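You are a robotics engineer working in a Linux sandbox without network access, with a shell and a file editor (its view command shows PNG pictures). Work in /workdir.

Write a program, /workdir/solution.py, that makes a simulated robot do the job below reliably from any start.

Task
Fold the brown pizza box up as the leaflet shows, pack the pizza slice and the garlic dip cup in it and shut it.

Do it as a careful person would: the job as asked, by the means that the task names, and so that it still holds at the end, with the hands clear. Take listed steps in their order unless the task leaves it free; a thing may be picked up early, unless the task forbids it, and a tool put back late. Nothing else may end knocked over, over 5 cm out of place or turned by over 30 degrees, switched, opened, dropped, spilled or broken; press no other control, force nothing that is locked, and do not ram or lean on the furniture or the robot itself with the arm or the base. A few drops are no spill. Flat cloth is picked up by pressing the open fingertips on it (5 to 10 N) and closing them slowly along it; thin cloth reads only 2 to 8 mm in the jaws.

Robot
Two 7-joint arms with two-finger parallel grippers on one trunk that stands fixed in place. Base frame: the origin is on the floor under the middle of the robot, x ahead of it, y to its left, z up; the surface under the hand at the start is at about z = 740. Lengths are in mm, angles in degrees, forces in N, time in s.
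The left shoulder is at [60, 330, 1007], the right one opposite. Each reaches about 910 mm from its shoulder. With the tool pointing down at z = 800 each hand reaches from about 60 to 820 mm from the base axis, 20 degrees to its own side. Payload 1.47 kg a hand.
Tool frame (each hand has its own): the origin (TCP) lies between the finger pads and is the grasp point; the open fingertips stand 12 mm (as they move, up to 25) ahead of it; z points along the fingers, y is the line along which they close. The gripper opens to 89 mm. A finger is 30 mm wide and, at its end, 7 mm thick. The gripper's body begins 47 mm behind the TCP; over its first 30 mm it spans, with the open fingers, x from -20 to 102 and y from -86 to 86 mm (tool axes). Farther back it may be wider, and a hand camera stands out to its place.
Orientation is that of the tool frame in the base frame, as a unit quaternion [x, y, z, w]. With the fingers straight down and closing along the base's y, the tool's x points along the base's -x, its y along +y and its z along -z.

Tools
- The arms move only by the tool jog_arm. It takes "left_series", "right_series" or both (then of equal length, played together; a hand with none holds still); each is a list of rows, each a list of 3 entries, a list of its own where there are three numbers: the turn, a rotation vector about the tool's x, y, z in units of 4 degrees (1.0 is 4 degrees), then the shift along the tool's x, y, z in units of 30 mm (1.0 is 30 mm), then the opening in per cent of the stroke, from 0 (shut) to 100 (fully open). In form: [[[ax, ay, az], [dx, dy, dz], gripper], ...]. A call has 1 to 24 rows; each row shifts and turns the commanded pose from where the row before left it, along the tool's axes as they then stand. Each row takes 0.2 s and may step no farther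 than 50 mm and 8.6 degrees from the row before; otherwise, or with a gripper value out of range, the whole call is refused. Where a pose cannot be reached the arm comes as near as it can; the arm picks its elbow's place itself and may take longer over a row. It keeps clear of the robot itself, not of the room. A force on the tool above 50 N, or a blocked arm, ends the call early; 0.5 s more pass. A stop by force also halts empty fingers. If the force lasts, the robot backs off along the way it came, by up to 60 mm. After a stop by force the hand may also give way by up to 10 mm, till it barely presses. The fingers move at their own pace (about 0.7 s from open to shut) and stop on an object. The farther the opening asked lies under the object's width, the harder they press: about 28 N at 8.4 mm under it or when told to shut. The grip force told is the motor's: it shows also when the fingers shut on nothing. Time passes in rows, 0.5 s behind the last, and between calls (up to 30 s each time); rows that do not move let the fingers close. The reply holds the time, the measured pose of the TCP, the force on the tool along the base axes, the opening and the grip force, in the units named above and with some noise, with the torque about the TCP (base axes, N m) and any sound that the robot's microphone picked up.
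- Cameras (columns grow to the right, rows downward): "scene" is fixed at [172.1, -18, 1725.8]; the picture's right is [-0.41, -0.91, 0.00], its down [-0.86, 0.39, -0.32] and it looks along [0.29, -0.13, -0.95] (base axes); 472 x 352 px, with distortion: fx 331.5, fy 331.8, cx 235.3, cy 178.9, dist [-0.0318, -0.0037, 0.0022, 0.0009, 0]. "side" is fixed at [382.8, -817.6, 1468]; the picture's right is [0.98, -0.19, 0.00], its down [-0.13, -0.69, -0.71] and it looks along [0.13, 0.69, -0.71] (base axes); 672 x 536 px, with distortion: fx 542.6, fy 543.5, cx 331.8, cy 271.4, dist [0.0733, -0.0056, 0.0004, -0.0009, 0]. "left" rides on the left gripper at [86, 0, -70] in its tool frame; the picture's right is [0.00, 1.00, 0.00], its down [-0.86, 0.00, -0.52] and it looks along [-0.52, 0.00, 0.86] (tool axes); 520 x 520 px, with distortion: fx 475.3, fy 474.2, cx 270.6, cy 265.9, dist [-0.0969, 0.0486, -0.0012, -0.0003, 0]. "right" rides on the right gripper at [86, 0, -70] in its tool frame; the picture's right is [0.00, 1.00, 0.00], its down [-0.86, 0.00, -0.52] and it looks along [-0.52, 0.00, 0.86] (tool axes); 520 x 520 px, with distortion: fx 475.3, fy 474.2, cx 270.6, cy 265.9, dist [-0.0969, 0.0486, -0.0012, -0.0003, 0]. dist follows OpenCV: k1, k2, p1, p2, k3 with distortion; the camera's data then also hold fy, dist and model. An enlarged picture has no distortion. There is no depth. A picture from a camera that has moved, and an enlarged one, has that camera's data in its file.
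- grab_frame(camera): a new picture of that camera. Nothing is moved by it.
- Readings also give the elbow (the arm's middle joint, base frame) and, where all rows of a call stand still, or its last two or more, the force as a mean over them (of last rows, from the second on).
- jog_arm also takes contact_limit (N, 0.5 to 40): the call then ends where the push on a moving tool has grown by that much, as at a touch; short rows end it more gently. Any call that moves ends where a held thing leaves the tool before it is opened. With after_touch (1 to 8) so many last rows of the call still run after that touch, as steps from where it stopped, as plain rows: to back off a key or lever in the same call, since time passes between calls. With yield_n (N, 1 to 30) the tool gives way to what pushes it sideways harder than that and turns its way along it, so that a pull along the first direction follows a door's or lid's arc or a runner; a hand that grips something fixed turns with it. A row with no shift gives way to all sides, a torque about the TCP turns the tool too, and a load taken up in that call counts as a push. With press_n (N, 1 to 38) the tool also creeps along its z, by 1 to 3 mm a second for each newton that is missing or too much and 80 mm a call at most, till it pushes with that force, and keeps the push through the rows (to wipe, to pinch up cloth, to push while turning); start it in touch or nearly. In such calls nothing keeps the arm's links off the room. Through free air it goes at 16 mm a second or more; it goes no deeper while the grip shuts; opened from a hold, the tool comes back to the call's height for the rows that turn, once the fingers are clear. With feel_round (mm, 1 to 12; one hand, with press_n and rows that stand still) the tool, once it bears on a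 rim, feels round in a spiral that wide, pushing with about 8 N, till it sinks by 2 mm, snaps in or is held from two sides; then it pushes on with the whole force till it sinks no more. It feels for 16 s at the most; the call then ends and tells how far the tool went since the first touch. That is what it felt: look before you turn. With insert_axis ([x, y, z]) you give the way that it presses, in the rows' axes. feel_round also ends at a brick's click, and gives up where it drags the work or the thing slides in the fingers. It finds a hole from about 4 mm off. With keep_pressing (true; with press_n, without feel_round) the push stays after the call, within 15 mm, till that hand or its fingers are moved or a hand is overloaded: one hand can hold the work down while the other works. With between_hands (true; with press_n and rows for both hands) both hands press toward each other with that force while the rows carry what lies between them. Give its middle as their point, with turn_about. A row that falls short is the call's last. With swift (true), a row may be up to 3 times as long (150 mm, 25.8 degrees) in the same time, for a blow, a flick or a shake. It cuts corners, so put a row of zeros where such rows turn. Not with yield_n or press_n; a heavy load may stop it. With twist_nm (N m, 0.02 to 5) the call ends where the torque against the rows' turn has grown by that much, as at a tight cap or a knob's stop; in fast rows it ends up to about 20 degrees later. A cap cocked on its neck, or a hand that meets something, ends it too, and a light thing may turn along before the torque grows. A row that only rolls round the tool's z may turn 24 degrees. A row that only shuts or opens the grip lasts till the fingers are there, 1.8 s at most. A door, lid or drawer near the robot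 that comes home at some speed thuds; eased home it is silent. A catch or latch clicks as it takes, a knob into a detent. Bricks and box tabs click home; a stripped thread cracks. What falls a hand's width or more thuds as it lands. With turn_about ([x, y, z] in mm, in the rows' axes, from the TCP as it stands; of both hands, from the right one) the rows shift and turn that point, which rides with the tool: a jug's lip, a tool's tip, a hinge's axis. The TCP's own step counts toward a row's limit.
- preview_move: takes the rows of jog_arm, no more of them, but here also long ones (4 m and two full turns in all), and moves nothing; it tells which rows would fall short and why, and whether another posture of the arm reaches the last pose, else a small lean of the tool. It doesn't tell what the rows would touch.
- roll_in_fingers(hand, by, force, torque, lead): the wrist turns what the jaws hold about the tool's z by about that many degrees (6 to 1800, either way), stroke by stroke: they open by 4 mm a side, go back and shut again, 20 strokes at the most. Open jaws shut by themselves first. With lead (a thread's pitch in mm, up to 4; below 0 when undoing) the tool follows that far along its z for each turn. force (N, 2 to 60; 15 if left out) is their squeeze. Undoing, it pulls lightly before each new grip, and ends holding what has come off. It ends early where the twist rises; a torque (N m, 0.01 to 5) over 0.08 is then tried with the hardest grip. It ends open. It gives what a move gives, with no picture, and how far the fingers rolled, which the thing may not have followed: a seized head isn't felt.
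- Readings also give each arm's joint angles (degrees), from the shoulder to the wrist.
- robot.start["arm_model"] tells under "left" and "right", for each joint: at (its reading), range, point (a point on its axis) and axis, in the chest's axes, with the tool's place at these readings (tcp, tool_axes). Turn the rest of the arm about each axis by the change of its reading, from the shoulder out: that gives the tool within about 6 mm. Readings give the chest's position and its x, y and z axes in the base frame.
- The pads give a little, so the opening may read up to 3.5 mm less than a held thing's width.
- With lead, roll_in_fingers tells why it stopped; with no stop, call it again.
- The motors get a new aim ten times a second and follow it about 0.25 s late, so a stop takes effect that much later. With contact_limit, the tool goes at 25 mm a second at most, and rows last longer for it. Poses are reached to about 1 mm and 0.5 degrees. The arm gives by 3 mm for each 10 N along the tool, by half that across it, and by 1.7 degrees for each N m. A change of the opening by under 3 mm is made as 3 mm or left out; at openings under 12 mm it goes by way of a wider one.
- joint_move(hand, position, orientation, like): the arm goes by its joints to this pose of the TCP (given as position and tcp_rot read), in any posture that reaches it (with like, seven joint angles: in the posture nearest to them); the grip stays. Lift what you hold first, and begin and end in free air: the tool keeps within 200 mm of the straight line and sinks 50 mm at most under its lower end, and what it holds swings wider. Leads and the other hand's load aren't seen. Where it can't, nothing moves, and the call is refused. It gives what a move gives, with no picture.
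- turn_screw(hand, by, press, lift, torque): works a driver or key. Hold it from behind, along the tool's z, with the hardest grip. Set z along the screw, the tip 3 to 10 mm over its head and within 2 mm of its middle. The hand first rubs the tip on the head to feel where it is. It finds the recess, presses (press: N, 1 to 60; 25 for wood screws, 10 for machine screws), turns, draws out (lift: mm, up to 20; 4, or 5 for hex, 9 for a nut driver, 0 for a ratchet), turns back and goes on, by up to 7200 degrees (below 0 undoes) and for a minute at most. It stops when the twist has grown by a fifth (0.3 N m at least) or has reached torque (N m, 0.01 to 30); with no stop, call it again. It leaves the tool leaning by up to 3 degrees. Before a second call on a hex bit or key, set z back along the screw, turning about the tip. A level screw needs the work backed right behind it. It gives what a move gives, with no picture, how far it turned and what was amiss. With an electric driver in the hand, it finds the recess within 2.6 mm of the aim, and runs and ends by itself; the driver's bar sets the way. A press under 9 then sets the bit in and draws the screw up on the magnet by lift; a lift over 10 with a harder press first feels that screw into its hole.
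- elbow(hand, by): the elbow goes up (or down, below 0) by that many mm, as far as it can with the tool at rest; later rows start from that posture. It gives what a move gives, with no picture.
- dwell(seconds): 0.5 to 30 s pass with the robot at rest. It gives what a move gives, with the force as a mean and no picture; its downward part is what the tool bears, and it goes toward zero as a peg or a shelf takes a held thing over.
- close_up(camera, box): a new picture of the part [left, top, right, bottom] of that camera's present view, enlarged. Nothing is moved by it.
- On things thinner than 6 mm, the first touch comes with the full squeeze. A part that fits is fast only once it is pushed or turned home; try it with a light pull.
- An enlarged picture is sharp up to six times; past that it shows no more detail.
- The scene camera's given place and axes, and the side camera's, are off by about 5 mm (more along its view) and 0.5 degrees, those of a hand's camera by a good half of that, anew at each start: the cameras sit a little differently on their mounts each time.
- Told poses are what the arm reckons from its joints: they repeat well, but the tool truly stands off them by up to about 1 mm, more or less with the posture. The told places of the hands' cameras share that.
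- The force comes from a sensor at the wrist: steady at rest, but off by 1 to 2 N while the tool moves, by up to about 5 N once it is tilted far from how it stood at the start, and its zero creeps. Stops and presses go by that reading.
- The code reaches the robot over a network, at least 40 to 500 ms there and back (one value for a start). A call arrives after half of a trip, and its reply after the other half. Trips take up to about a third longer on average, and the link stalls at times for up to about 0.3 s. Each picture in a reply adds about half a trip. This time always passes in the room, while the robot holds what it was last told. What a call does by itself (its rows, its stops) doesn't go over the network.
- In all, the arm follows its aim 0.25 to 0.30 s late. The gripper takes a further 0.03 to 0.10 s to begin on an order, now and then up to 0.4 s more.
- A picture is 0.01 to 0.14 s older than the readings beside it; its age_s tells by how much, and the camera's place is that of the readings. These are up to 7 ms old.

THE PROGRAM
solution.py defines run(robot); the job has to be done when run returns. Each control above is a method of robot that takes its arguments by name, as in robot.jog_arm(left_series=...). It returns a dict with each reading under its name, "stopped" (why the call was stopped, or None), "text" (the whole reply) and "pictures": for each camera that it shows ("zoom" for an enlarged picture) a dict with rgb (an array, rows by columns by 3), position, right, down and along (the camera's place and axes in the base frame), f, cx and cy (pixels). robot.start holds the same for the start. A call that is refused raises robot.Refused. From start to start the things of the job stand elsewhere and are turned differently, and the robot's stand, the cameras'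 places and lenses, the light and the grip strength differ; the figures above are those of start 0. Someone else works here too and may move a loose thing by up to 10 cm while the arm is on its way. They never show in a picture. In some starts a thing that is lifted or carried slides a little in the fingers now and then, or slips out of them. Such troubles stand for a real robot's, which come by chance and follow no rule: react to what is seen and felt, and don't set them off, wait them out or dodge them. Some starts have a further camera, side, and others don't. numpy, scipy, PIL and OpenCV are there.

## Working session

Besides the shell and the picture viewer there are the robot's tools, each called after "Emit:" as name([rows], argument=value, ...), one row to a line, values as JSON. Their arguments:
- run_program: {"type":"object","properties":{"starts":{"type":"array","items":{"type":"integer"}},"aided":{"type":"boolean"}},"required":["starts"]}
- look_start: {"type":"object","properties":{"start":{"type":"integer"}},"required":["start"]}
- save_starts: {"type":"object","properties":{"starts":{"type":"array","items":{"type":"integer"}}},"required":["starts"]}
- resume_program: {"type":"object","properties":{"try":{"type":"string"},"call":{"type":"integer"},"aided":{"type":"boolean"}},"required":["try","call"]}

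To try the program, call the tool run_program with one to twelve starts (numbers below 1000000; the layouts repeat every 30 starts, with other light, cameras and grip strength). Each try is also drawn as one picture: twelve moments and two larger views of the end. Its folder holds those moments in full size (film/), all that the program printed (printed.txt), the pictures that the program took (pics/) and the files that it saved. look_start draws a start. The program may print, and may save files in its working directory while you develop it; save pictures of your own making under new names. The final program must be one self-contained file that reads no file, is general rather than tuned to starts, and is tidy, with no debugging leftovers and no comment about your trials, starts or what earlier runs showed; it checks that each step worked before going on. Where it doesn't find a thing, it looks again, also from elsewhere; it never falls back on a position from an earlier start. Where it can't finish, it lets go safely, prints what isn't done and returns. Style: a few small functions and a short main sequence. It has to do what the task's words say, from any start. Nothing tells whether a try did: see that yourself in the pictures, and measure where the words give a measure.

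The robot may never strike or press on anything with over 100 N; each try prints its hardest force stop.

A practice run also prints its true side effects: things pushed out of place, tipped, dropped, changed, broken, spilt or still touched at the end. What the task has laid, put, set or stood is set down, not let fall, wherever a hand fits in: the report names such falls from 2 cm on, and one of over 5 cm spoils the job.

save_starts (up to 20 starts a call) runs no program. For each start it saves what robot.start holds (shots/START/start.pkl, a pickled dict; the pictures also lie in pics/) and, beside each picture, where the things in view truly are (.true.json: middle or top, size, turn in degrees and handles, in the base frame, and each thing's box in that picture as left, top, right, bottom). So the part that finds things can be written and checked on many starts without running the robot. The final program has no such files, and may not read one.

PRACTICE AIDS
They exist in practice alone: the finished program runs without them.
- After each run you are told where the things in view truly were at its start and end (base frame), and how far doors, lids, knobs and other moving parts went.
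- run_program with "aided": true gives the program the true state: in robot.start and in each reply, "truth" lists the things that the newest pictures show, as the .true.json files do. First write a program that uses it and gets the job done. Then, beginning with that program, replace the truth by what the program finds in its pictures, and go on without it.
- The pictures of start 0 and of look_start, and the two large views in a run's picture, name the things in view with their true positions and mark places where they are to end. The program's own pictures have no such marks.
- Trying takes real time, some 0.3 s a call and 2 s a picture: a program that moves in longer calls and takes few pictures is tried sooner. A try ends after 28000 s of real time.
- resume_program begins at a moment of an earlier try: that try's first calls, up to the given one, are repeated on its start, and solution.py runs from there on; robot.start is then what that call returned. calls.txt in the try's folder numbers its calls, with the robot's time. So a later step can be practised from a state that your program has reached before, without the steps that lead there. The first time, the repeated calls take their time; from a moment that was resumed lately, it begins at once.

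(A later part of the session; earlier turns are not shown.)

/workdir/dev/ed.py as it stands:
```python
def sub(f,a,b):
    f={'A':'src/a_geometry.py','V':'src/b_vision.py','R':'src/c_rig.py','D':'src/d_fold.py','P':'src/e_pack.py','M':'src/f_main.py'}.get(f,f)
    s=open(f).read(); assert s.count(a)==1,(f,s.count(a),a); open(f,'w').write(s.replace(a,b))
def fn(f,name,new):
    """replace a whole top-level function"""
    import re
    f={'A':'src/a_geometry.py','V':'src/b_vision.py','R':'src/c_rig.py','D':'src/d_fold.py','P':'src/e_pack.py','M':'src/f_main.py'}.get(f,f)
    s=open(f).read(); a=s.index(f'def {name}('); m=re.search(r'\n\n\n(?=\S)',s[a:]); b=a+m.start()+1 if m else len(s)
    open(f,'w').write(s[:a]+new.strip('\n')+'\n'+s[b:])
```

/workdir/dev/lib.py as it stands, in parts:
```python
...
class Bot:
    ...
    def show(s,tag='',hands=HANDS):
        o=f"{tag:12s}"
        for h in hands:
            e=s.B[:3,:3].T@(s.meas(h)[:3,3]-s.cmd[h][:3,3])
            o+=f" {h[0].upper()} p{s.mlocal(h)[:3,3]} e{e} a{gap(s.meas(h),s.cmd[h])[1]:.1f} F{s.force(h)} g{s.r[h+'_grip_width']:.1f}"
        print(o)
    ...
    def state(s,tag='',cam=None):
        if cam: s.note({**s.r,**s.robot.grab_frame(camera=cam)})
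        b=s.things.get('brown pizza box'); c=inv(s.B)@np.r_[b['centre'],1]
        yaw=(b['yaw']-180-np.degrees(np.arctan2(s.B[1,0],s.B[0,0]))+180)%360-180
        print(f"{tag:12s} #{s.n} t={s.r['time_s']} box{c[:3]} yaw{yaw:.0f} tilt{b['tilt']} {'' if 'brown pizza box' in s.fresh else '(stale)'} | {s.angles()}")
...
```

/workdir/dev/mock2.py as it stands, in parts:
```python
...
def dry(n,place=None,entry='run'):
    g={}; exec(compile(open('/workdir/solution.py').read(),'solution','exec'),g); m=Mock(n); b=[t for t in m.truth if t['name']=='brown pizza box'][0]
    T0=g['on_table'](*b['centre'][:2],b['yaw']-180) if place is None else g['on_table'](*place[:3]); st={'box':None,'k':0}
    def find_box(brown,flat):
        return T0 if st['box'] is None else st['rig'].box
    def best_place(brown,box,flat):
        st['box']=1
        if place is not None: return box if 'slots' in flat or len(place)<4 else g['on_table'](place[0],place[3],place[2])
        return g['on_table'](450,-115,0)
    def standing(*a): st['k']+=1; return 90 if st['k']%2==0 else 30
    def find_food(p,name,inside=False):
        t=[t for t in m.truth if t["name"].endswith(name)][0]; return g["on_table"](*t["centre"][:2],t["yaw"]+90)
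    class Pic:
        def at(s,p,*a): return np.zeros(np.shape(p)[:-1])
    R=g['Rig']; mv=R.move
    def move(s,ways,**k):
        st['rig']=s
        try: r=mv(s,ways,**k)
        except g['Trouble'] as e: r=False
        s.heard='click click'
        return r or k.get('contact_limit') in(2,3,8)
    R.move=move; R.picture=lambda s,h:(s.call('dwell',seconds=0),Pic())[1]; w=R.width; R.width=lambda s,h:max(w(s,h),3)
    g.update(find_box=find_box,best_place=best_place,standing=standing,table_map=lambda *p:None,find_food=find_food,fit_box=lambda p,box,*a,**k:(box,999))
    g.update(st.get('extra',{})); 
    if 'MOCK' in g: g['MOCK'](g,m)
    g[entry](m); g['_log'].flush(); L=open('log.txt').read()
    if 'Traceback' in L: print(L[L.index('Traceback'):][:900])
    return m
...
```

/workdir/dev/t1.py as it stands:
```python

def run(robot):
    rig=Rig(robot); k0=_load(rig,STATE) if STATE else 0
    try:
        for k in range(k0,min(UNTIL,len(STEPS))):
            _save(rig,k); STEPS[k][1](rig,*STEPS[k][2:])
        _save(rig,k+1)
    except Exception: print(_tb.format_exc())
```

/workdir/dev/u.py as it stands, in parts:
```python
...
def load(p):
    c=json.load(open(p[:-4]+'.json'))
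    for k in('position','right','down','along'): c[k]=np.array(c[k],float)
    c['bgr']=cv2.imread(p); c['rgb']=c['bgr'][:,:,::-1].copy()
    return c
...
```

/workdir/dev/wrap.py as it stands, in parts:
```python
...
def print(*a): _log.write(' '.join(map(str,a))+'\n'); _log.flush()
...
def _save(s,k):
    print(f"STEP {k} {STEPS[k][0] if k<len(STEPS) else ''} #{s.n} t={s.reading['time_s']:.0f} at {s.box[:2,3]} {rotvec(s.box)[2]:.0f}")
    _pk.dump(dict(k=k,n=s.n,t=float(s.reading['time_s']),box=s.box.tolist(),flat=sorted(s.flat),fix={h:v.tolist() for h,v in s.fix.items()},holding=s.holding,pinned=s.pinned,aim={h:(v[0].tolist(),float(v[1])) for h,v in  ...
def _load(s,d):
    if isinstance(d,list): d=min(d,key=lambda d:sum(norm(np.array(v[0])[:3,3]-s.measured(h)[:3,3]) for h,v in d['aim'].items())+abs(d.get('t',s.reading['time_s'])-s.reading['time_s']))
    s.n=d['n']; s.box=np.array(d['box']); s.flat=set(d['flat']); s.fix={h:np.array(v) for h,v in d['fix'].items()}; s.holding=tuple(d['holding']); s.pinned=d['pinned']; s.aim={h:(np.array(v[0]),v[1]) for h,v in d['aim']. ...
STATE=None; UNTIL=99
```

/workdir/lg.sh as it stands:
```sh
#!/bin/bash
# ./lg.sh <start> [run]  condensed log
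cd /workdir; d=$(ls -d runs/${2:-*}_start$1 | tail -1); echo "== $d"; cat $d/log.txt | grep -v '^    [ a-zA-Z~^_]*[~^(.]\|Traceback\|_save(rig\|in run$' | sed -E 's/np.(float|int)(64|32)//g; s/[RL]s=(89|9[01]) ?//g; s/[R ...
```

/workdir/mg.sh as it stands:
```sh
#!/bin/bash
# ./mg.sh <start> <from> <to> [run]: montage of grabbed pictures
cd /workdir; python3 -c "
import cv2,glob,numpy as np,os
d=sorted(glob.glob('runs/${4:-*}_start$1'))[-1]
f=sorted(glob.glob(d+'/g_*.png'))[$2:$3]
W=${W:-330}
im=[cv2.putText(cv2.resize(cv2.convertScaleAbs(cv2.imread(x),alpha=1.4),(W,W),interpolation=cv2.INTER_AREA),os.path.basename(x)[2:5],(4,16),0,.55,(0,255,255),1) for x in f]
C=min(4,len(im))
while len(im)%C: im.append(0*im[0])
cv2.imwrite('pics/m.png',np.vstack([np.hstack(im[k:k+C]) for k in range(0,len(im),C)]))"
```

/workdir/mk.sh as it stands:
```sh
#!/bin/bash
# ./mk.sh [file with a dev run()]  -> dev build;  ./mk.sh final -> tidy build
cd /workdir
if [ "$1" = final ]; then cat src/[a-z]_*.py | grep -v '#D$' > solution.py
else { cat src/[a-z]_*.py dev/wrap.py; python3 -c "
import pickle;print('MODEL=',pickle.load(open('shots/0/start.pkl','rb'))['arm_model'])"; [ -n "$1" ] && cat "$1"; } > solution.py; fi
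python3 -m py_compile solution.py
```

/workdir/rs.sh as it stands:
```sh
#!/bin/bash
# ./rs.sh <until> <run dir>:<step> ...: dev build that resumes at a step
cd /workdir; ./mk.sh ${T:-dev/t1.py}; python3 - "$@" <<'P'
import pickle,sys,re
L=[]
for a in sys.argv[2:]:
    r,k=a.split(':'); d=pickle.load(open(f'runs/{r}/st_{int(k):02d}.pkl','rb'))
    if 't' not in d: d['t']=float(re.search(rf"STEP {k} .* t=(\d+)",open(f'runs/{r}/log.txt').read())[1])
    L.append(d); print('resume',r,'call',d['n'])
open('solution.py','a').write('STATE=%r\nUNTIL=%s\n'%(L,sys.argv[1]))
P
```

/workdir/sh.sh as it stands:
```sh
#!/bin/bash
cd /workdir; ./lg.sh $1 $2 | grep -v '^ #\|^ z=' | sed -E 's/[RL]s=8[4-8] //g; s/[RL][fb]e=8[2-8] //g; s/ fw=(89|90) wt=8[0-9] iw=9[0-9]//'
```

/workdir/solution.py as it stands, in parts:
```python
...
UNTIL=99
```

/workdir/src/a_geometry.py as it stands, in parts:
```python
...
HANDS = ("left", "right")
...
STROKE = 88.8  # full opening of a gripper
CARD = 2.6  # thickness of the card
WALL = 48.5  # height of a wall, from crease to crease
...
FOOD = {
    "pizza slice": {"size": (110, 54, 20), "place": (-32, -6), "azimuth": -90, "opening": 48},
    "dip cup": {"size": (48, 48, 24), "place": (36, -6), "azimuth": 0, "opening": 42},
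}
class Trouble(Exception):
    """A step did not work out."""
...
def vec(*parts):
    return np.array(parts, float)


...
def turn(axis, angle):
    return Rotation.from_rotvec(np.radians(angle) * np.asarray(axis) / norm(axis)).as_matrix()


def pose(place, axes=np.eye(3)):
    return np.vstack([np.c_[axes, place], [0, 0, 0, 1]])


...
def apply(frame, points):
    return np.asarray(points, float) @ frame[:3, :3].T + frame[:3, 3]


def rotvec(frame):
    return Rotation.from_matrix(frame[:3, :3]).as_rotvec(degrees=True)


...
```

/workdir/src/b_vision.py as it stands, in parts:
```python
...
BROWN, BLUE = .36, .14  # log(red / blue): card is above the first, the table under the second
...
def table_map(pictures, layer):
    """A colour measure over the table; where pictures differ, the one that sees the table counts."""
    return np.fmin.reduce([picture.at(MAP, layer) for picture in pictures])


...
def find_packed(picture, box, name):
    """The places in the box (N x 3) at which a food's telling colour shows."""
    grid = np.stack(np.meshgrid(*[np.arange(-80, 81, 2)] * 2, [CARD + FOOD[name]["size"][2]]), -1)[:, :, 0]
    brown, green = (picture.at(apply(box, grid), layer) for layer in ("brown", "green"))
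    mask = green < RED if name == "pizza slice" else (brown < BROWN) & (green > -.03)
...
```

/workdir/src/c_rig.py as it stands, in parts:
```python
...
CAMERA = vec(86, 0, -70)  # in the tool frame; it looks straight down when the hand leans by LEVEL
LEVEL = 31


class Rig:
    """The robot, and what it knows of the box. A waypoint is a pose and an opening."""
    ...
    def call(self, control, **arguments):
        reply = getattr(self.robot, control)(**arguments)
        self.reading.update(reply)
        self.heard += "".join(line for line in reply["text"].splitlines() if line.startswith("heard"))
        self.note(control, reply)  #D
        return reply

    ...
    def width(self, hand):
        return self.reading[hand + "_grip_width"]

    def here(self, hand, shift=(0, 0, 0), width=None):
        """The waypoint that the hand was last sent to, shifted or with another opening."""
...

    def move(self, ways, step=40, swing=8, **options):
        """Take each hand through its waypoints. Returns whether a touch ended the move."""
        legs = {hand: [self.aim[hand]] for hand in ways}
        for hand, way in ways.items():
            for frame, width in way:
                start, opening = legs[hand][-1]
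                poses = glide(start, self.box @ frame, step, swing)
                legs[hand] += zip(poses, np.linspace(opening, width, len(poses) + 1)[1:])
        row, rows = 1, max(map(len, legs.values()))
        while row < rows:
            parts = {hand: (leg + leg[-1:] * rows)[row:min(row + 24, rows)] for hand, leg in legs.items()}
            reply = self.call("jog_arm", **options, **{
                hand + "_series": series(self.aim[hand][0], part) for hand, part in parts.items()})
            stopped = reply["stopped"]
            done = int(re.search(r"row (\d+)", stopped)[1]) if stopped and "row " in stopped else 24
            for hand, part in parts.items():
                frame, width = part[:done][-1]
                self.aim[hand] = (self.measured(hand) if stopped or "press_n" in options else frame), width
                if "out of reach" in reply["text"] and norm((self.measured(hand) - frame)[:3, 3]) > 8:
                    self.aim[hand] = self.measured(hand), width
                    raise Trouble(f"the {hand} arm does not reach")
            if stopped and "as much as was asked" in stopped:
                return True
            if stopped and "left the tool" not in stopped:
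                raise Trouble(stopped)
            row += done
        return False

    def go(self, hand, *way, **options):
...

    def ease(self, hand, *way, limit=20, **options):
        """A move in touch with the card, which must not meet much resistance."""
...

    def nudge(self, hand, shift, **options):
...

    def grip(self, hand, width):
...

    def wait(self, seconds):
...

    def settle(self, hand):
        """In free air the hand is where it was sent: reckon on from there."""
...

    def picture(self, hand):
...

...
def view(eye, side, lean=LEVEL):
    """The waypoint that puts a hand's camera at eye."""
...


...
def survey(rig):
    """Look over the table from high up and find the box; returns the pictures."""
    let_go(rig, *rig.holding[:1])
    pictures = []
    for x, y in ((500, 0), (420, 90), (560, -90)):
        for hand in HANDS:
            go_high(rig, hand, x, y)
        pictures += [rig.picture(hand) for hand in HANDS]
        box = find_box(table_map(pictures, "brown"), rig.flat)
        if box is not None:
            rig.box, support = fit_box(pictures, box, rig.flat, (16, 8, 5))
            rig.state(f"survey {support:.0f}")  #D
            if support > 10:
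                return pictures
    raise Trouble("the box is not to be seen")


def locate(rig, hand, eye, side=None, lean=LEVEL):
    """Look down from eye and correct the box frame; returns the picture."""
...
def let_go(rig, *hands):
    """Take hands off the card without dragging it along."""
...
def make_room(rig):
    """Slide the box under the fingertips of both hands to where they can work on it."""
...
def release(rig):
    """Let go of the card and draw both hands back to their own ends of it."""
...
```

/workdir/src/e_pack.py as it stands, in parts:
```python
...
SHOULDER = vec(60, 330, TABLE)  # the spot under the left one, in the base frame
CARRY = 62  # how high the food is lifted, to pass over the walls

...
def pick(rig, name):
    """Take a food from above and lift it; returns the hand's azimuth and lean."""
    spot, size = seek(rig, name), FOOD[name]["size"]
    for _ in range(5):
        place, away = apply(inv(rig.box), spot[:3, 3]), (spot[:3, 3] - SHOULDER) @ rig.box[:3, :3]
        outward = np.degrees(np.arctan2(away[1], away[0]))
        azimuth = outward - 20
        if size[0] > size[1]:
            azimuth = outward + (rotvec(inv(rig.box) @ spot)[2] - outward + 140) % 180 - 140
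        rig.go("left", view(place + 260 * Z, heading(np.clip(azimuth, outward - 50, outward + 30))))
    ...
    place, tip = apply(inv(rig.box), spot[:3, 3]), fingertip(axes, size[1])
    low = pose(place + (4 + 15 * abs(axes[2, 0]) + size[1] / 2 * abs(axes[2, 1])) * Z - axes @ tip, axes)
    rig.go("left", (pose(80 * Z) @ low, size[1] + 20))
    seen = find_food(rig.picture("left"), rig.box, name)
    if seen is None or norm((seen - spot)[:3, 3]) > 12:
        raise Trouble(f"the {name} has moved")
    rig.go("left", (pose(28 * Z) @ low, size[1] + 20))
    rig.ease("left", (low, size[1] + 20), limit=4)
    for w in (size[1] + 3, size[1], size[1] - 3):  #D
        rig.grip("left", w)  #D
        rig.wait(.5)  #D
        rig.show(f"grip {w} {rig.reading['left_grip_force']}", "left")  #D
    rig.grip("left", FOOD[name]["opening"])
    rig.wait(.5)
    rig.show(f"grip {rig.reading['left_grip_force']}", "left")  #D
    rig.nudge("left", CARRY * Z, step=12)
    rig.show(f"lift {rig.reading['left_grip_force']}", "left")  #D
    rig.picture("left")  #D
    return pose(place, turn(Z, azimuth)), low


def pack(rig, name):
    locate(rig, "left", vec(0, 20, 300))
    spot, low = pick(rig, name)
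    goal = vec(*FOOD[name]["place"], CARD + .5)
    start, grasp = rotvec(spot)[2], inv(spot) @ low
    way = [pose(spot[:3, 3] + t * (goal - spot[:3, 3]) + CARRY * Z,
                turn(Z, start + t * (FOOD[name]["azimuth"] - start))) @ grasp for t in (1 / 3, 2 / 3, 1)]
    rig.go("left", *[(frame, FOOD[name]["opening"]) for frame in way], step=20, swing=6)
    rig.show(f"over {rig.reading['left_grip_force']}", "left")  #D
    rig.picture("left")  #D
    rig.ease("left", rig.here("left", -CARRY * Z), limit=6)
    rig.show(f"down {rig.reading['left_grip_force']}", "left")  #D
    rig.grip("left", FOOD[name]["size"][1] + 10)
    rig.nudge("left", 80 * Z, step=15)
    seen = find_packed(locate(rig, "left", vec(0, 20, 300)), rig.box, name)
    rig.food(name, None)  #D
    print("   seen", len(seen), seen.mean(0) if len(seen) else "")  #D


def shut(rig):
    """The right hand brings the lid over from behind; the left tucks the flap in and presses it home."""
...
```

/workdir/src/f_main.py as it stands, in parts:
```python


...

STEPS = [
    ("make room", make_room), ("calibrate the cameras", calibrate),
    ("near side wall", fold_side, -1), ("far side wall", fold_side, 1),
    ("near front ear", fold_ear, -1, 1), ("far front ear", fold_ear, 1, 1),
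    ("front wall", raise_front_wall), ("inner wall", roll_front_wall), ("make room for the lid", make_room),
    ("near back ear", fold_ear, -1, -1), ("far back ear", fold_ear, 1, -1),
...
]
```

```bash
cd /workdir; python3 - <<'E'
import pickle,glob,numpy as np
for r in ('060_start13','061_start2'):
  for f in sorted(glob.glob(f'runs/{r}/g_*.pkl')):
    d=pickle.load(open(f,'rb')); t=[x for x in d['truth'] if x['name']=='pizza slice']
    if t: print(f[-7:-4],t[0]['centre'],t[0]['tilt'],t[0]['yaw'],t[0]['foot_top_z'])
E
tail -8 runs/061_start2/calls.txt | cut -c1-250; cat runs/061_start2/printed.txt | tail -5
```

```text
367 [493.0, 158.0, 750.0] 0 92.0 [740.0, 760.0]
371 [493.0, 158.0, 750.0] 0 92.0 [740.0, 760.0]
373 [493.0, 158.0, 750.0] 0 92.0 [740.0, 760.0]
375 [493.0, 158.0, 750.0] 0 92.0 [740.0, 760.0]
381 [493.0, 158.0, 812.0] 0 93.0 [801.0, 822.0]
383 [418.0, -125.0, 817.0] 0 -1.0 [806.0, 827.0]
388 [418.0, -125.0, 753.0] 0 -1.0 [743.0, 763.0]
390 [418.0, -125.0, 753.0] 0 -1.0 [743.0, 763.0]
394 [418.0, -125.0, 753.0] 0 -1.0 [743.0, 763.0]
396 [418.0, -125.0, 753.0] 0 -1.0 [743.0, 763.0]
398 [418.0, -125.0, 753.0] 0 -1.0 [743.0, 763.0]
369 [547.0, 105.0, 750.0] 0 -133.0 [740.0, 760.0]
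391 [547.0, 105.0, 750.0] 0 -133.0 [740.0, 760.0]
395 [547.0, 105.0, 750.0] 0 -133.0 [740.0, 760.0]
397 [547.0, 105.0, 750.0] 0 -133.0 [740.0, 760.0]
399 [547.0, 105.0, 750.0] 0 -133.0 [740.0, 760.0]
411 [547.0, 104.0, 811.0] 0 -132.0 [801.0, 821.0]
413 [420.0, -129.0, 814.0] 0 -180.0 [804.0, 824.0]
407 739.7 s dwell
408 741.4 s jog_arm
409 742.5 s dwell
410 744.4 s jog_arm
411 744.6 s grab_frame
412 748.5 s jog_arm
413 748.7 s grab_frame
414 752.3 s jog_arm
```

```bash
cd /workdir; python3 - <<'E'
import sys; sys.path.insert(0,'dev')
from ed import *
sub('P','''    for w in (size[1] + 3, size[1], size[1] - 3):  #D
        rig.grip("left", w)  #D
        rig.wait(.5)  #D
        rig.show(f"grip {w} {rig.reading['left_grip_force']}", "left")  #D
''','''    for w in (size[1], size[1] - 3) * (size[1] < 50):  #D
        rig.grip("left", w)  #D
        rig.wait(.5)  #D
        rig.show(f"grip {w} {rig.reading['left_grip_force']}", "left")  #D
''')
sub('P','''    rig.ease("left", rig.here("left", -CARRY * Z), limit=6)
''','''    rig.nudge("left", -CARRY * Z, step=4, contact_limit=3)
''')
E
./rs.sh 99 061_start2:15 059_start13:15
```

```text
resume 061_start2 call 389
resume 059_start13 call 365
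```

Emit:
resume_program(try="061_start2", call=389, aided=true)

```text
start 2: the program ran to its end; ended at 849 s after 77 calls; force stops 0; side effects: none; picture: runs/062_start2/film.png
truly, at the start (base frame, mm): brown pizza box middle [523.0, -254.0, 741.0], turned 180.0 degrees; pizza slice middle [547.0, 105.0, 750.0], turned -133.0 degrees; brown pizza box inside top [523.0, -256.0, 743.0], turned 180.0 degrees; garlic dip cup middle [598.0, -4.0, 752.0], turned -122.0 degrees; brown pizza box right side middle [412.0, -254.0, 741.0], turned to 0.0 degrees (shut 90.0, open 0.0); brown pizza box right back ear middle [412.0, -369.0, 741.0], turned to 0.0 degrees (shut 90.0, open 0.0); brown pizza box right front ear middle [413.0, -136.0, 741.0], turned to -0.0 degrees (shut 90.0, open 0.0); brown pizza box inner wall middle [524.0, -84.0, 741.0], turned to 0.0 degrees (shut 90.0, open 0.0); brown pizza box wall top middle [523.0, -111.0, 741.0], turned to -0.0 degrees (shut 90.0, open 0.0); brown pizza box back wall middle [523.0, -370.0, 741.0], turned to -0.0 degrees (shut 90.0, open 0.0); brown pizza box front wall middle [523.0, -138.0, 741.0], turned to -0.0 degrees (shut 90.0, open 0.0); brown pizza box right lid wing middle [421.0, -483.0, 741.0], turned to 0.0 degrees (shut 90.0, open 0.0); brown pizza box lid middle [522.0, -480.0, 741.0], turned to 0.0 degrees (shut 90.0, open 0.0); brown pizza box left side middle [634.0, -254.0, 741.0], turned to 0.0 degrees (shut 90.0, open 0.0); brown pizza box left back ear middle [633.0, -370.0, 741.0], turned to 0.0 degrees (shut 90.0, open 0.0); brown pizza box left front ear middle [634.0, -137.0, 741.0], turned to -0.0 degrees (shut 90.0, open 0.0)
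truly, at the end (base frame, mm): brown pizza box middle [453.0, -121.0, 741.0], turned -180.0 degrees; brown pizza box inside top [453.0, -123.0, 743.0], turned -180.0 degrees; brown pizza box wall top middle [452.0, -33.0, 790.0], turned to 82.8 degrees (shut 90.0, open 0.0); brown pizza box front wall middle [452.0, -29.0, 766.0], turned to 89.4 degrees (shut 90.0, open 0.0); brown pizza box inner wall middle [452.0, -37.0, 767.0], turned to 96.3 degrees (shut 90.0, open 0.0); brown pizza box lid flap middle [452.0, -41.0, 763.0], turned to 85.1 degrees (shut 90.0, open 0.0); brown pizza box lid middle [453.0, -128.0, 786.0], turned to 94.7 degrees (shut 90.0, open 0.0); brown pizza box right side middle [366.0, -122.0, 766.0], turned to 90.3 degrees (shut 90.0, open 0.0); brown pizza box right lid wing middle [371.0, -126.0, 767.0], turned to 92.0 degrees (shut 90.0, open 0.0); brown pizza box left side middle [539.0, -121.0, 766.0], turned to 89.6 degrees (shut 90.0, open 0.0); brown pizza box left lid wing middle [534.0, -125.0, 767.0], turned to 91.3 degrees (shut 90.0, open 0.0); brown pizza box back wall middle [453.0, -214.0, 766.0], turned to 87.5 degrees (shut 90.0, open 0.0); brown pizza box right back ear middle [394.0, -210.0, 765.0], turned to 89.4 degrees (shut 90.0, open 0.0); pizza box leaflet middle [768.0, -240.0, 873.0], turned -94.0 degrees
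truly, parts that move: brown pizza box right side turns from 90 (shut) to 0 (open) degrees: 0 at the start, 0 to 90.4 on the way, 90.3 at the end; brown pizza box right back ear turns from 90 (shut) to 0 (open) degrees: 0 at the start, 0 to 90.1 on the way, 89.4 at the end; brown pizza box right front ear turns from 90 (shut) to 0 (open) degrees: -0 at the start, -0 to -0 on the way, -0 at the end; brown pizza box inner wall turns from 90 (shut) to 0 (open) degrees: 0 at the start, 0 to 96.5 on the way, 96.3 at the end; brown pizza box wall top turns from 90 (shut) to 0 (open) degrees: -0 at the start, -0 to 82.8 on the way, 82.8 at the end; brown pizza box back wall turns from 90 (shut) to 0 (open) degrees: -0 at the start, -0.1 to 90.5 on the way, 87.5 at the end; brown pizza box front wall turns from 90 (shut) to 0 (open) degrees: -0 at the start, -0 to 90.4 on the way, 89.4 at the end; brown pizza box right lid wing turns from 90 (shut) to 0 (open) degrees: 0 at the start, 0 to 92.2 on the way, 92 at the end
```

```bash
cd /workdir; ./sh.sh 2
```

```text
== runs/062_start2
STEP 15 pack the slice #389 t=715 at [452.2 -122.1] 0
locate 56 #391 t=716 box[0.6 -0.1] yaw-0.4 | bw=33 Rw=92 Lw=92 fl=55
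food #397 pizza slice true(box)[96.3 227.2 10.] yaw137 tilt0 err[-0.8 -0.5] 0.5
grip 2.2 L p[95.5 226.3 26.3] e[-0. -0.4 0.5] F[0.9 -0.1 2.9] g48.7 | bw=33 Rw=92 Lw=92 fl=55
lift 1.6 L p[95.3 226.7 87.1] e[-0.2 -0. -0.7] F[0.3 -0.1 -0.3] g48.7 | bw=33 Rw=92 Lw=92 fl=55
over 2.0 L p[-32.2 -5. 90.1] e[-0.2 1. -0.8] F[0.2 0.1 -0.3] g48.7 | bw=33 Rw=92 Lw=92 fl=55
down 2.1 L p[-32.7 -5.1 29.3] F[0. 0.3 1.2] g48.7 | bw=33 Rw=92 Lw=92 fl=55
locate 56 #412 t=749 box[0.6 0.1] yaw-0.4 | bw=33 Rw=92 Lw=92 fl=55
food #412 pizza slice - true(box)[-32.4 -5.7 13.] yaw90 tilt0
 seen 264 [-30.9 0.5 22.6]
STEP 16 pack the cup #412 t=749 at [452.4 -123.1] 0
locate 56 #414 t=751 box[0.6 -0.2] yaw-0.4 | bw=33 Rw=92 Lw=92 fl=55
food #420 dip cup true(box)[146.5 117.8 12.] yaw148 tilt0 err[-1. -0.] 77.0
grip 48 0.0 L p[145.4 118.4 27.] e[-0.1 0.6 -0.] F[0.3 0.2 0.7] g48.5 | bw=33 Rw=92 Lw=92 fl=55
grip 45 18.5 L p[145.4 118.4 27.2] e[-0.1 0.6 0.2] F[0.3 0.2 0.9] g47.5 | bw=33 Rw=92 Lw=92 fl=55
grip 19.0 L p[145.4 118.4 27.2] e[-0.1 0.6 0.2] F[0.5 0.2 1.] g47.5 | bw=33 Rw=92 Lw=92 fl=55
lift 18.3 L p[145.3 118.3 89.] e[-0.2 0.5 -0.] F[0.1 -0. 0.] g47.5 | bw=33 Rw=92 Lw=92 fl=55
over 18.4 L p[35.7 -5.8 92.] e[-0.3 0.2 -0.1] F[0.2 0.2 0.4] g47.5 | bw=33 Rw=92 Lw=92 fl=55
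down 19.0 L p[36. -5.7 30.] e[0.3 0.1 -0.] F[0.4 0.2 1.] g47.5 | bw=33 Rw=92 Lw=92 fl=55
locate 56 #439 t=790 box[0.6 -0.1] yaw-0.4 | bw=33 Rw=92 Lw=92 fl=55
food #439 dip cup - true(box)[36.5 -5.4 15.] yaw19 tilt0
 seen 410 [36.1 -5.8 26.6]
STEP 17 shut the lid #439 t=790 at [452.4 -122.9] 0
locate 56 #441 t=792 box[0.8 0.] yaw-0.4 | bw=33 Rw=92 Lw=92 fl=55
90 L p[-0.5 121.9 44.2] e[-0.5 0.9 -0.8] F[0.3 0.5 0.5] g49.7 R p[-0.2 -138.6 208.3] e[-0.2 -0.3 -1.2] F[1.4 -1.6 -0.3] g49.9 | bw=79 lid=7 Rw=92 Lw=92 fl=55
70 L p[-0.4 121.9 44.5] e[-0.4 0.9 -0.5] F[-0.2 2.9 1.1] g49.9 R p[0.2 -65.5 89.5] e[0.2 -2. -0.5] F[1.2 -4.2 2.3] g49.9 | bw=90 lid=67 Rw=92 Lw=92 fl=55
tuck L p[0.2 94. 97.6] e[0.2 1.5 -0.2] F[-0.1 3.9 1.1] g49.7 R p[-0.1 -65.1 89.6] e[-0.1 -1.6 -0.4] F[1.5 -3.4 2.1] g49.9 | bw=85 lid=76 Rw=92 Lw=92 fl=112
in75 L p[0.1 96.9 84.6] e[0.1 1.4 -1.] F[-0.1 3.1 -0.1] g49.7 R p[0.2 -62.3 86.8] e[0.2 -1.5 0.7] F[-0.1 -4.1 5.9] g50.4 | bw=86 lid=79 Rw=92 Lw=91 fl=113
in79 L p[-0. 98.4 73.8] e[-0. 1.6 -0.4] F[-1. 4.7 1.4] g49.9 R p[-0. -61. 84.6] e[-0. -1.6 0.9] F[0.7 -4.7 6.] g50.4 | bw=87 lid=82 Rw=92 Lw=91 fl=113
out L p[0. 65.3 124.2] e[0. 1.1 -0.7] F[0.3 -0. 0.2] g49.7 R p[-0.6 -59.6 83.7] e[-0.6 -0.3 0.] F[1.4 -1.8 4.1] g49.9 | bw=88 lid=83 Rw=92 Lw=91 fl=93
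down83 L p[-0.7 68.6 96.7] e[-0.7 0.7 -1.] F[-0.1 0.2 0.3] g49.7 R p[-0.8 -58.7 80.9] e[-0.8 -0.7 -0.3] F[1.1 -2.2 3.6] g49.9 | bw=88 lid=88 Rw=92 Lw=91 fl=91
down87 L p[-0.1 69.6 85.9] e[-0.1 0.7 -0.7] F[0. 0.4 0.4] g49.7 R p[-0.7 -58. 78.1] e[-0.7 -1.2 -0.5] F[-0.2 -1.8 3.5] g49.9 | bw=88 lid=92 Rw=92 Lw=91 fl=88
down90 L p[-0.1 70.2 77.8] e[-0.1 1. -0.4] F[-0.3 0. 0.4] g49.7 R p[-0.4 -57.3 76.3] e[-0.4 -1.2 -0.3] F[-0.4 -1.2 4.2] g49.9 | bw=88 lid=94 Rw=92 Lw=91 fl=86
top L p[0. 69.4 72.2] e[-0. -0.3 1.8] F[-0.5 0.6 4.5] g49.7 R p[-0.8 -57.6 76.9] e[-0.8 -1.5 0.3] F[0.8 -1.4 0.7] g49.9 | bw=88 lid=95 Rw=92 Lw=91 fl=85
end #466 t=848 box[0.9 2.] yaw-0.4 | bw=88 lid=95 Rw=92 Lw=91 fl=85
STEP 18 #466 t=848 at [452.2 -123.] 0
```

```bash
cd /workdir; ls runs/062_start2/film | tail -4; W=400 ./mg.sh 2 -3 99; python3 -c "
import cv2,numpy as np,glob
f=sorted(glob.glob('runs/062_start2/film/*'))[-2:]
im=[cv2.imread(x) for x in f]; im=[cv2.resize(i,(int(i.shape[1]*500/i.shape[0]),500)) for i in im]
a=np.hstack(im); m=cv2.imread('pics/m.png'); m=cv2.resize(m,(a.shape[1],int(m.shape[0]*a.shape[1]/m.shape[1]))); cv2.imwrite('pics/m.png',np.vstack([a,m]))"
```

```text
08_807s.png
09_807s.png
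10_849s.png
11_849s.png
```

View /workdir/pics/m.png

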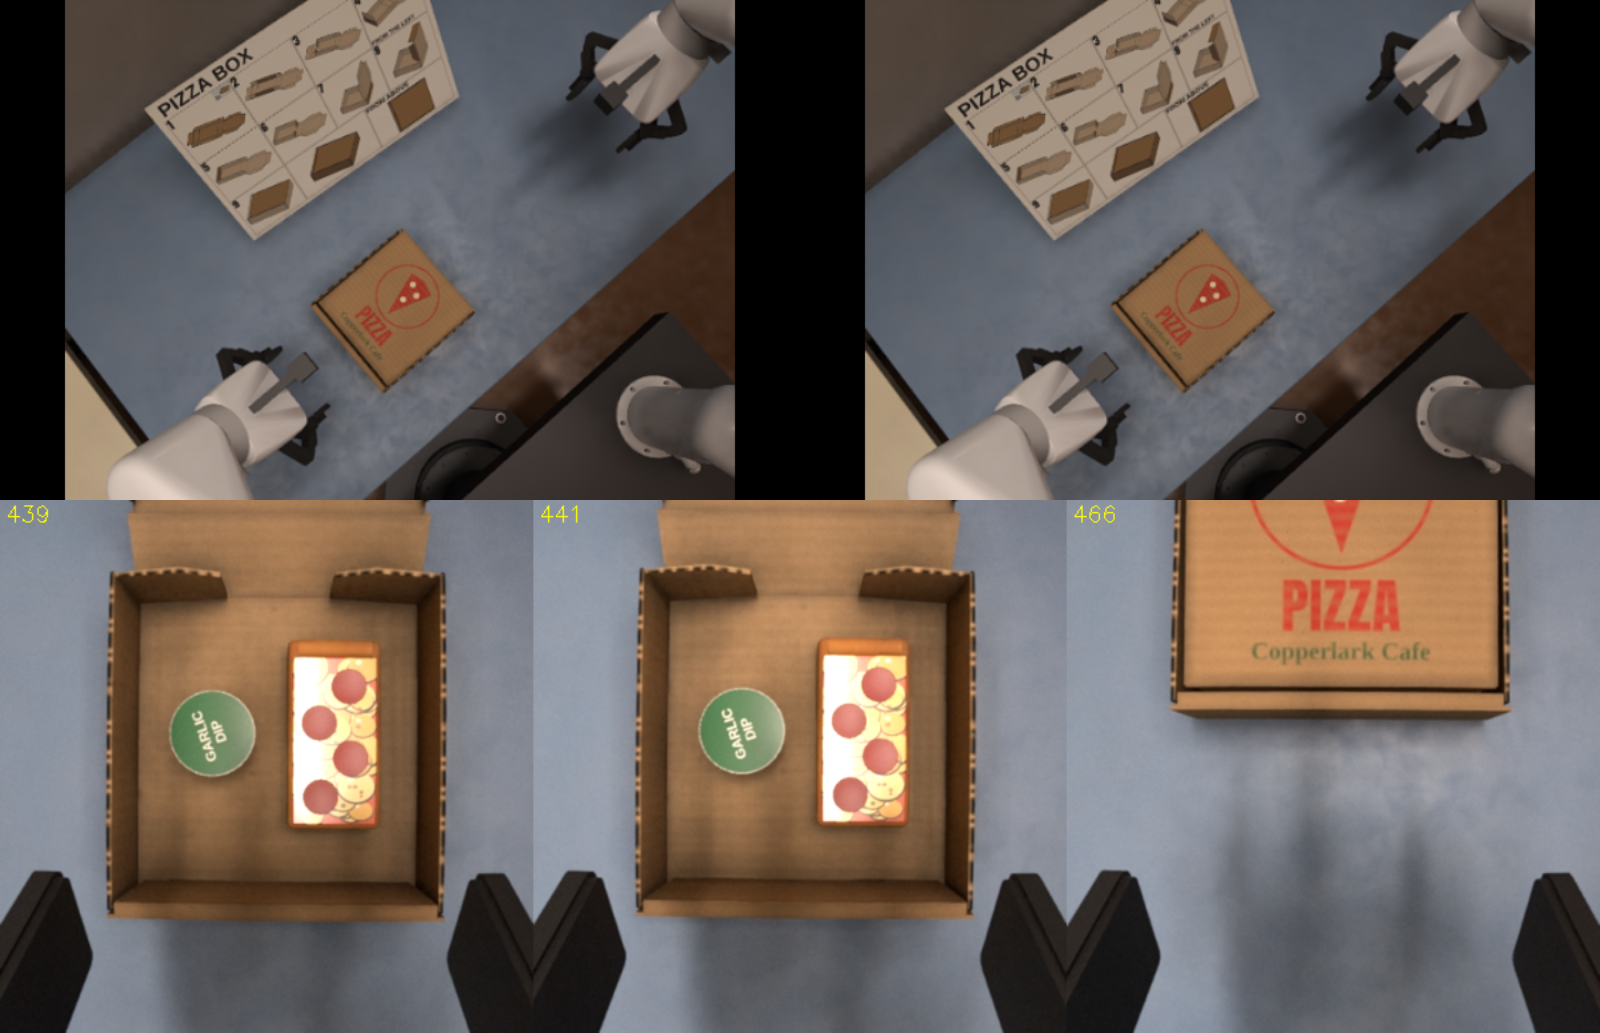

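```bash
cd /workdir; python3 - <<'E'
import sys; sys.path.insert(0,'dev')
from ed import *
sub('R','''        reply = getattr(self.robot, control)(**arguments)
''','''        try:
            reply = getattr(self.robot, control)(**arguments)
        except self.robot.Refused as refusal:
            raise Trouble(f"{control} was refused: {refusal}") from None
''')
sub('R','''    def move(self, ways, step=40, swing=8, **options):''','''    def move(self, ways, step=40, swing=8, loaded=False, **options):''')
sub('R','''if stopped and "left the tool" not in stopped:''','''if stopped and (loaded or "left the tool" not in stopped):''')
sub('R','''find_box(table_map(pictures, "brown"), rig.flat)''','''find_box(table_map(pictures, "brown"), rig.flat | {"lid"})''')
sub('A','"opening": 42','"opening": 44')
sub('P','''    for w in (size[1], size[1] - 3) * (size[1] < 50):  #D
        rig.grip("left", w)  #D
        rig.wait(.5)  #D
        rig.show(f"grip {w} {rig.reading['left_grip_force']}", "left")  #D
''','')
sub('P','''    rig.nudge("left", CARRY * Z, step=12)
    rig.show(f"lift {rig.reading['left_grip_force']}", "left")  #D
    rig.picture("left")  #D
''','')
sub('P','"""Take a food from above and lift it; returns the hand\'s azimuth and lean."""','"""Grip a food from above; returns its frame, with x toward the camera, and the hand\'s pose."""')
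fn('P','pack','''
def packed(rig, name):
    """Whether a food lies in the box, clear of the walls."""
    seen = find_packed(locate(rig, "left", OVER_TRAY), rig.box, name)
    rig.food(name, None)  #D
    print("   seen", len(seen), seen.mean(0) if len(seen) else "")  #D
    return len(seen) > 150 and abs(seen[:, :2]).max() < 78


def pack(rig, name):
    """Carry a food over the front wall and set it down in the box."""
    if packed(rig, name):
        return
    food = FOOD[name]
    spot, low = pick(rig, name)
    goal, grasp = vec(*food["place"], CARD), inv(spot) @ low
    entry, start = vec(goal[0], 130, CARD), rotvec(spot)[2]
    way = [(spot[:3, 3] + t * (entry - spot[:3, 3]), start + t * (food["azimuth"] - start)) for t in (0, .5, 1)]
    way = [(pose(place + CARRY * Z, turn(Z, azimuth)) @ grasp, food["opening"])
           for place, azimuth in way + [(goal, food["azimuth"])]]
    try:
        rig.go("left", *way, step=20, swing=6, loaded=True)
        rig.show(f"over {rig.reading['left_grip_force']}", "left")  #D
        rig.picture("left")  #D
        rig.food(name, None)  #D
    finally:
        rig.nudge("left", (low[2, 3] + CARD - rig.here("left")[0][2, 3]) * Z, step=4, contact_limit=3)
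        rig.show(f"down {rig.reading['left_grip_force']}", "left")  #D
        rig.grip("left", food["size"][1] + 10)
        rig.nudge("left", 90 * Z, step=15)
    if not packed(rig, name):
        raise Trouble(f"the {name} is not in the box")
''')
sub('P','''CARRY = 62 ''','''CARRY = 62 ''')
sub('P','''    locate(rig, "left", vec(0, 20, 300))
    rig.move({"left": [stop''','''    locate(rig, "left", OVER_TRAY)
    rig.move({"left": [stop''')
sub('D','''locate(rig, "left", vec(0, 20, 300))''','''locate(rig, "left", OVER_TRAY)''')
sub('R','''LEVEL = 31
''','''LEVEL = 31
OVER_TRAY = vec(0, 20, 300)  # from here a camera sees the whole tray
''')
sub('P','''    rig.picture("left")  #D
    rig.state("end")  #D
''','''    locate(rig, "left", OVER_TRAY)
    rig.go("right", view(vec(0, -220, 220), Y, 0))
    gap = [[(x, 86, z) for x in range(-60, 61, 10)] for z in (WALL + 14, WALL + 18)]
    print("   gap", rig.picture("right").at(apply(rig.box, gap)).mean(1))  #D
    rig.state("end")  #D
    if (rig.picture("right").at(apply(rig.box, gap)) > BROWN).mean() > .5:
        raise Trouble("the lid stands open")
    release(rig)
''')
open('src/f_main.py','a').write('''

def back_off(rig):
    """Open the hands where they are and lift them clear, the one that pins the card last."""
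    holder = rig.holding[:1]
    for hand in set(HANDS) - set(holder):
        rig.settle(hand)
        rig.grip(hand, min(rig.width(hand) + 20, STROKE))
        rig.nudge(hand, max(0, 200 - rig.here(hand)[0][2, 3]) * Z, step=10)
    let_go(rig, *holder)


def recover(rig):
    """Find the box afresh, and bring it back if it has been moved."""
    before = rig.box
    survey(rig)
    if norm((rig.box - before)[:3, 3]) > 25 and "lid" in rig.flat:
        make_room(rig)


def manage(rig, name, step, *arguments):
    """Do a step, in up to three attempts; returns whether it worked."""
    for attempt in range(3):
        try:
            if attempt:
                recover(rig)
            step(rig, *arguments)
            return True
        except Trouble as trouble:
            print(f"{name}: {trouble}")
            rig.state("TROUBLE")  #D
            with suppress(Trouble):
                back_off(rig)
    return False


def run(robot):
    rig = Rig(robot)
    for number, step in enumerate(STEPS):
        if not manage(rig, *step):
            print("Not done:", ", ".join(name for name, *_ in STEPS[number:]))
            return
    print("The box is folded, packed and shut.")
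''')
sub('A','import re\n','import re\nfrom contextlib import suppress\n')
open('dev/t1.py','w').write('''
def run(robot):
    rig=Rig(robot); k0=_load(rig,STATE) if STATE else 0
    try:
        for k in range(k0,min(UNTIL,len(STEPS))):
            _save(rig,k)
            if not manage(rig,*STEPS[k]): print('FAILED',k); return
        _save(rig,k+1)
    except Exception: print(_tb.format_exc())
''')
E
./mk.sh dev/t1.py; grep -n "Refused" dev/mock.py | head -3; FAST=1 python3 dev/mock2.py 1; tail -5 /tmp/mock/log.txt
```

```text
5:class Refused(Exception): pass
7:    Refused=Refused
35:        if not Q: raise Refused('no way')
Traceback (most recent call last):
  File "solution", line 1132, in run
  File "solution", line 1045, in manage
  File "solution", line 930, in pack
  File "solution", line 887, in pick
  File "solution", line 879, in seek
  File "/workdir/dev/mock2.py", line 16, in find_food
    t=[t for t in m.truth if t["name"].endswith(name)][0]; return g["on_table"](*t["centre"][:2],t["yaw"]+90)
                             ~~~~~~~~~~~~~~~~~~^^^^^^
TypeError: endswith first arg must be str or a tuple of str, not numpy.ndarray


1 calls 321 time 469 close  short []
  File "/workdir/dev/mock2.py", line 16, in find_food
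    t=[t for t in m.truth if t["name"].endswith(name)][0]; return g["on_table"](*t["centre"][:2],t["yaw"]+90)
                             ~~~~~~~~~~~~~~~~~~^^^^^^
TypeError: endswith first arg must be str or a tuple of str, not numpy.ndarray
```

```bash
cd /workdir; python3 - <<'E'
import sys; sys.path.insert(0,'dev')
from ed import *
sub('dev/mock2.py','def find_food(p,name,inside=False):','def find_packed(p,b,name):\n        st[name]=st.get(name,0)+1; return np.zeros((200*(st[name]>1),3))\n    def find_food(p,b,name):')
sub('dev/mock2.py','find_food=find_food,','find_food=find_food,find_packed=find_packed,')
E
for s in 1 28 27 7 16; do FAST=1 python3 dev/mock2.py $s; grep -a "TROUBLE\|FAILED\|: " /tmp/mock/log.txt | head -5; done
```

```text
1 calls 389 time 570 close  short []
calib 999 {'left': array([0., 0., 0., 0., 0., 0.]), 'right': array([0., 0., 0., 0., 0., 0.])} #17 t=17 box[0. 0.] yaw0.0 | 
28 calls 417 time 608 close  short []
calib 999 {'left': array([0., 0., 0., 0., 0., 0.]), 'right': array([0., 0., 0., 0., 0., 0.])} #43 t=51 box[ 34.7 145.2] yaw-4.7 | 
27 calls 442 time 642 close  short []
calib 999 {'left': array([0., 0., 0., 0., 0., 0.]), 'right': array([0., 0., 0., 0., 0., 0.])} #68 t=82 box[ 13.  176.5] yaw-26.8 | 
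7 calls 442 time 637 close  short []
calib 999 {'left': array([0., 0., 0., 0., 0., 0.]), 'right': array([0., 0., 0., 0., 0., 0.])} #43 t=51 box[-33. 131.] yaw23.0 | 
16 calls 440 time 637 close  short []
calib 999 {'left': array([0., 0., 0., 0., 0., 0.]), 'right': array([0., 0., 0., 0., 0., 0.])} #68 t=82 box[ -71.5 -159. ] yaw23.0 | 
```

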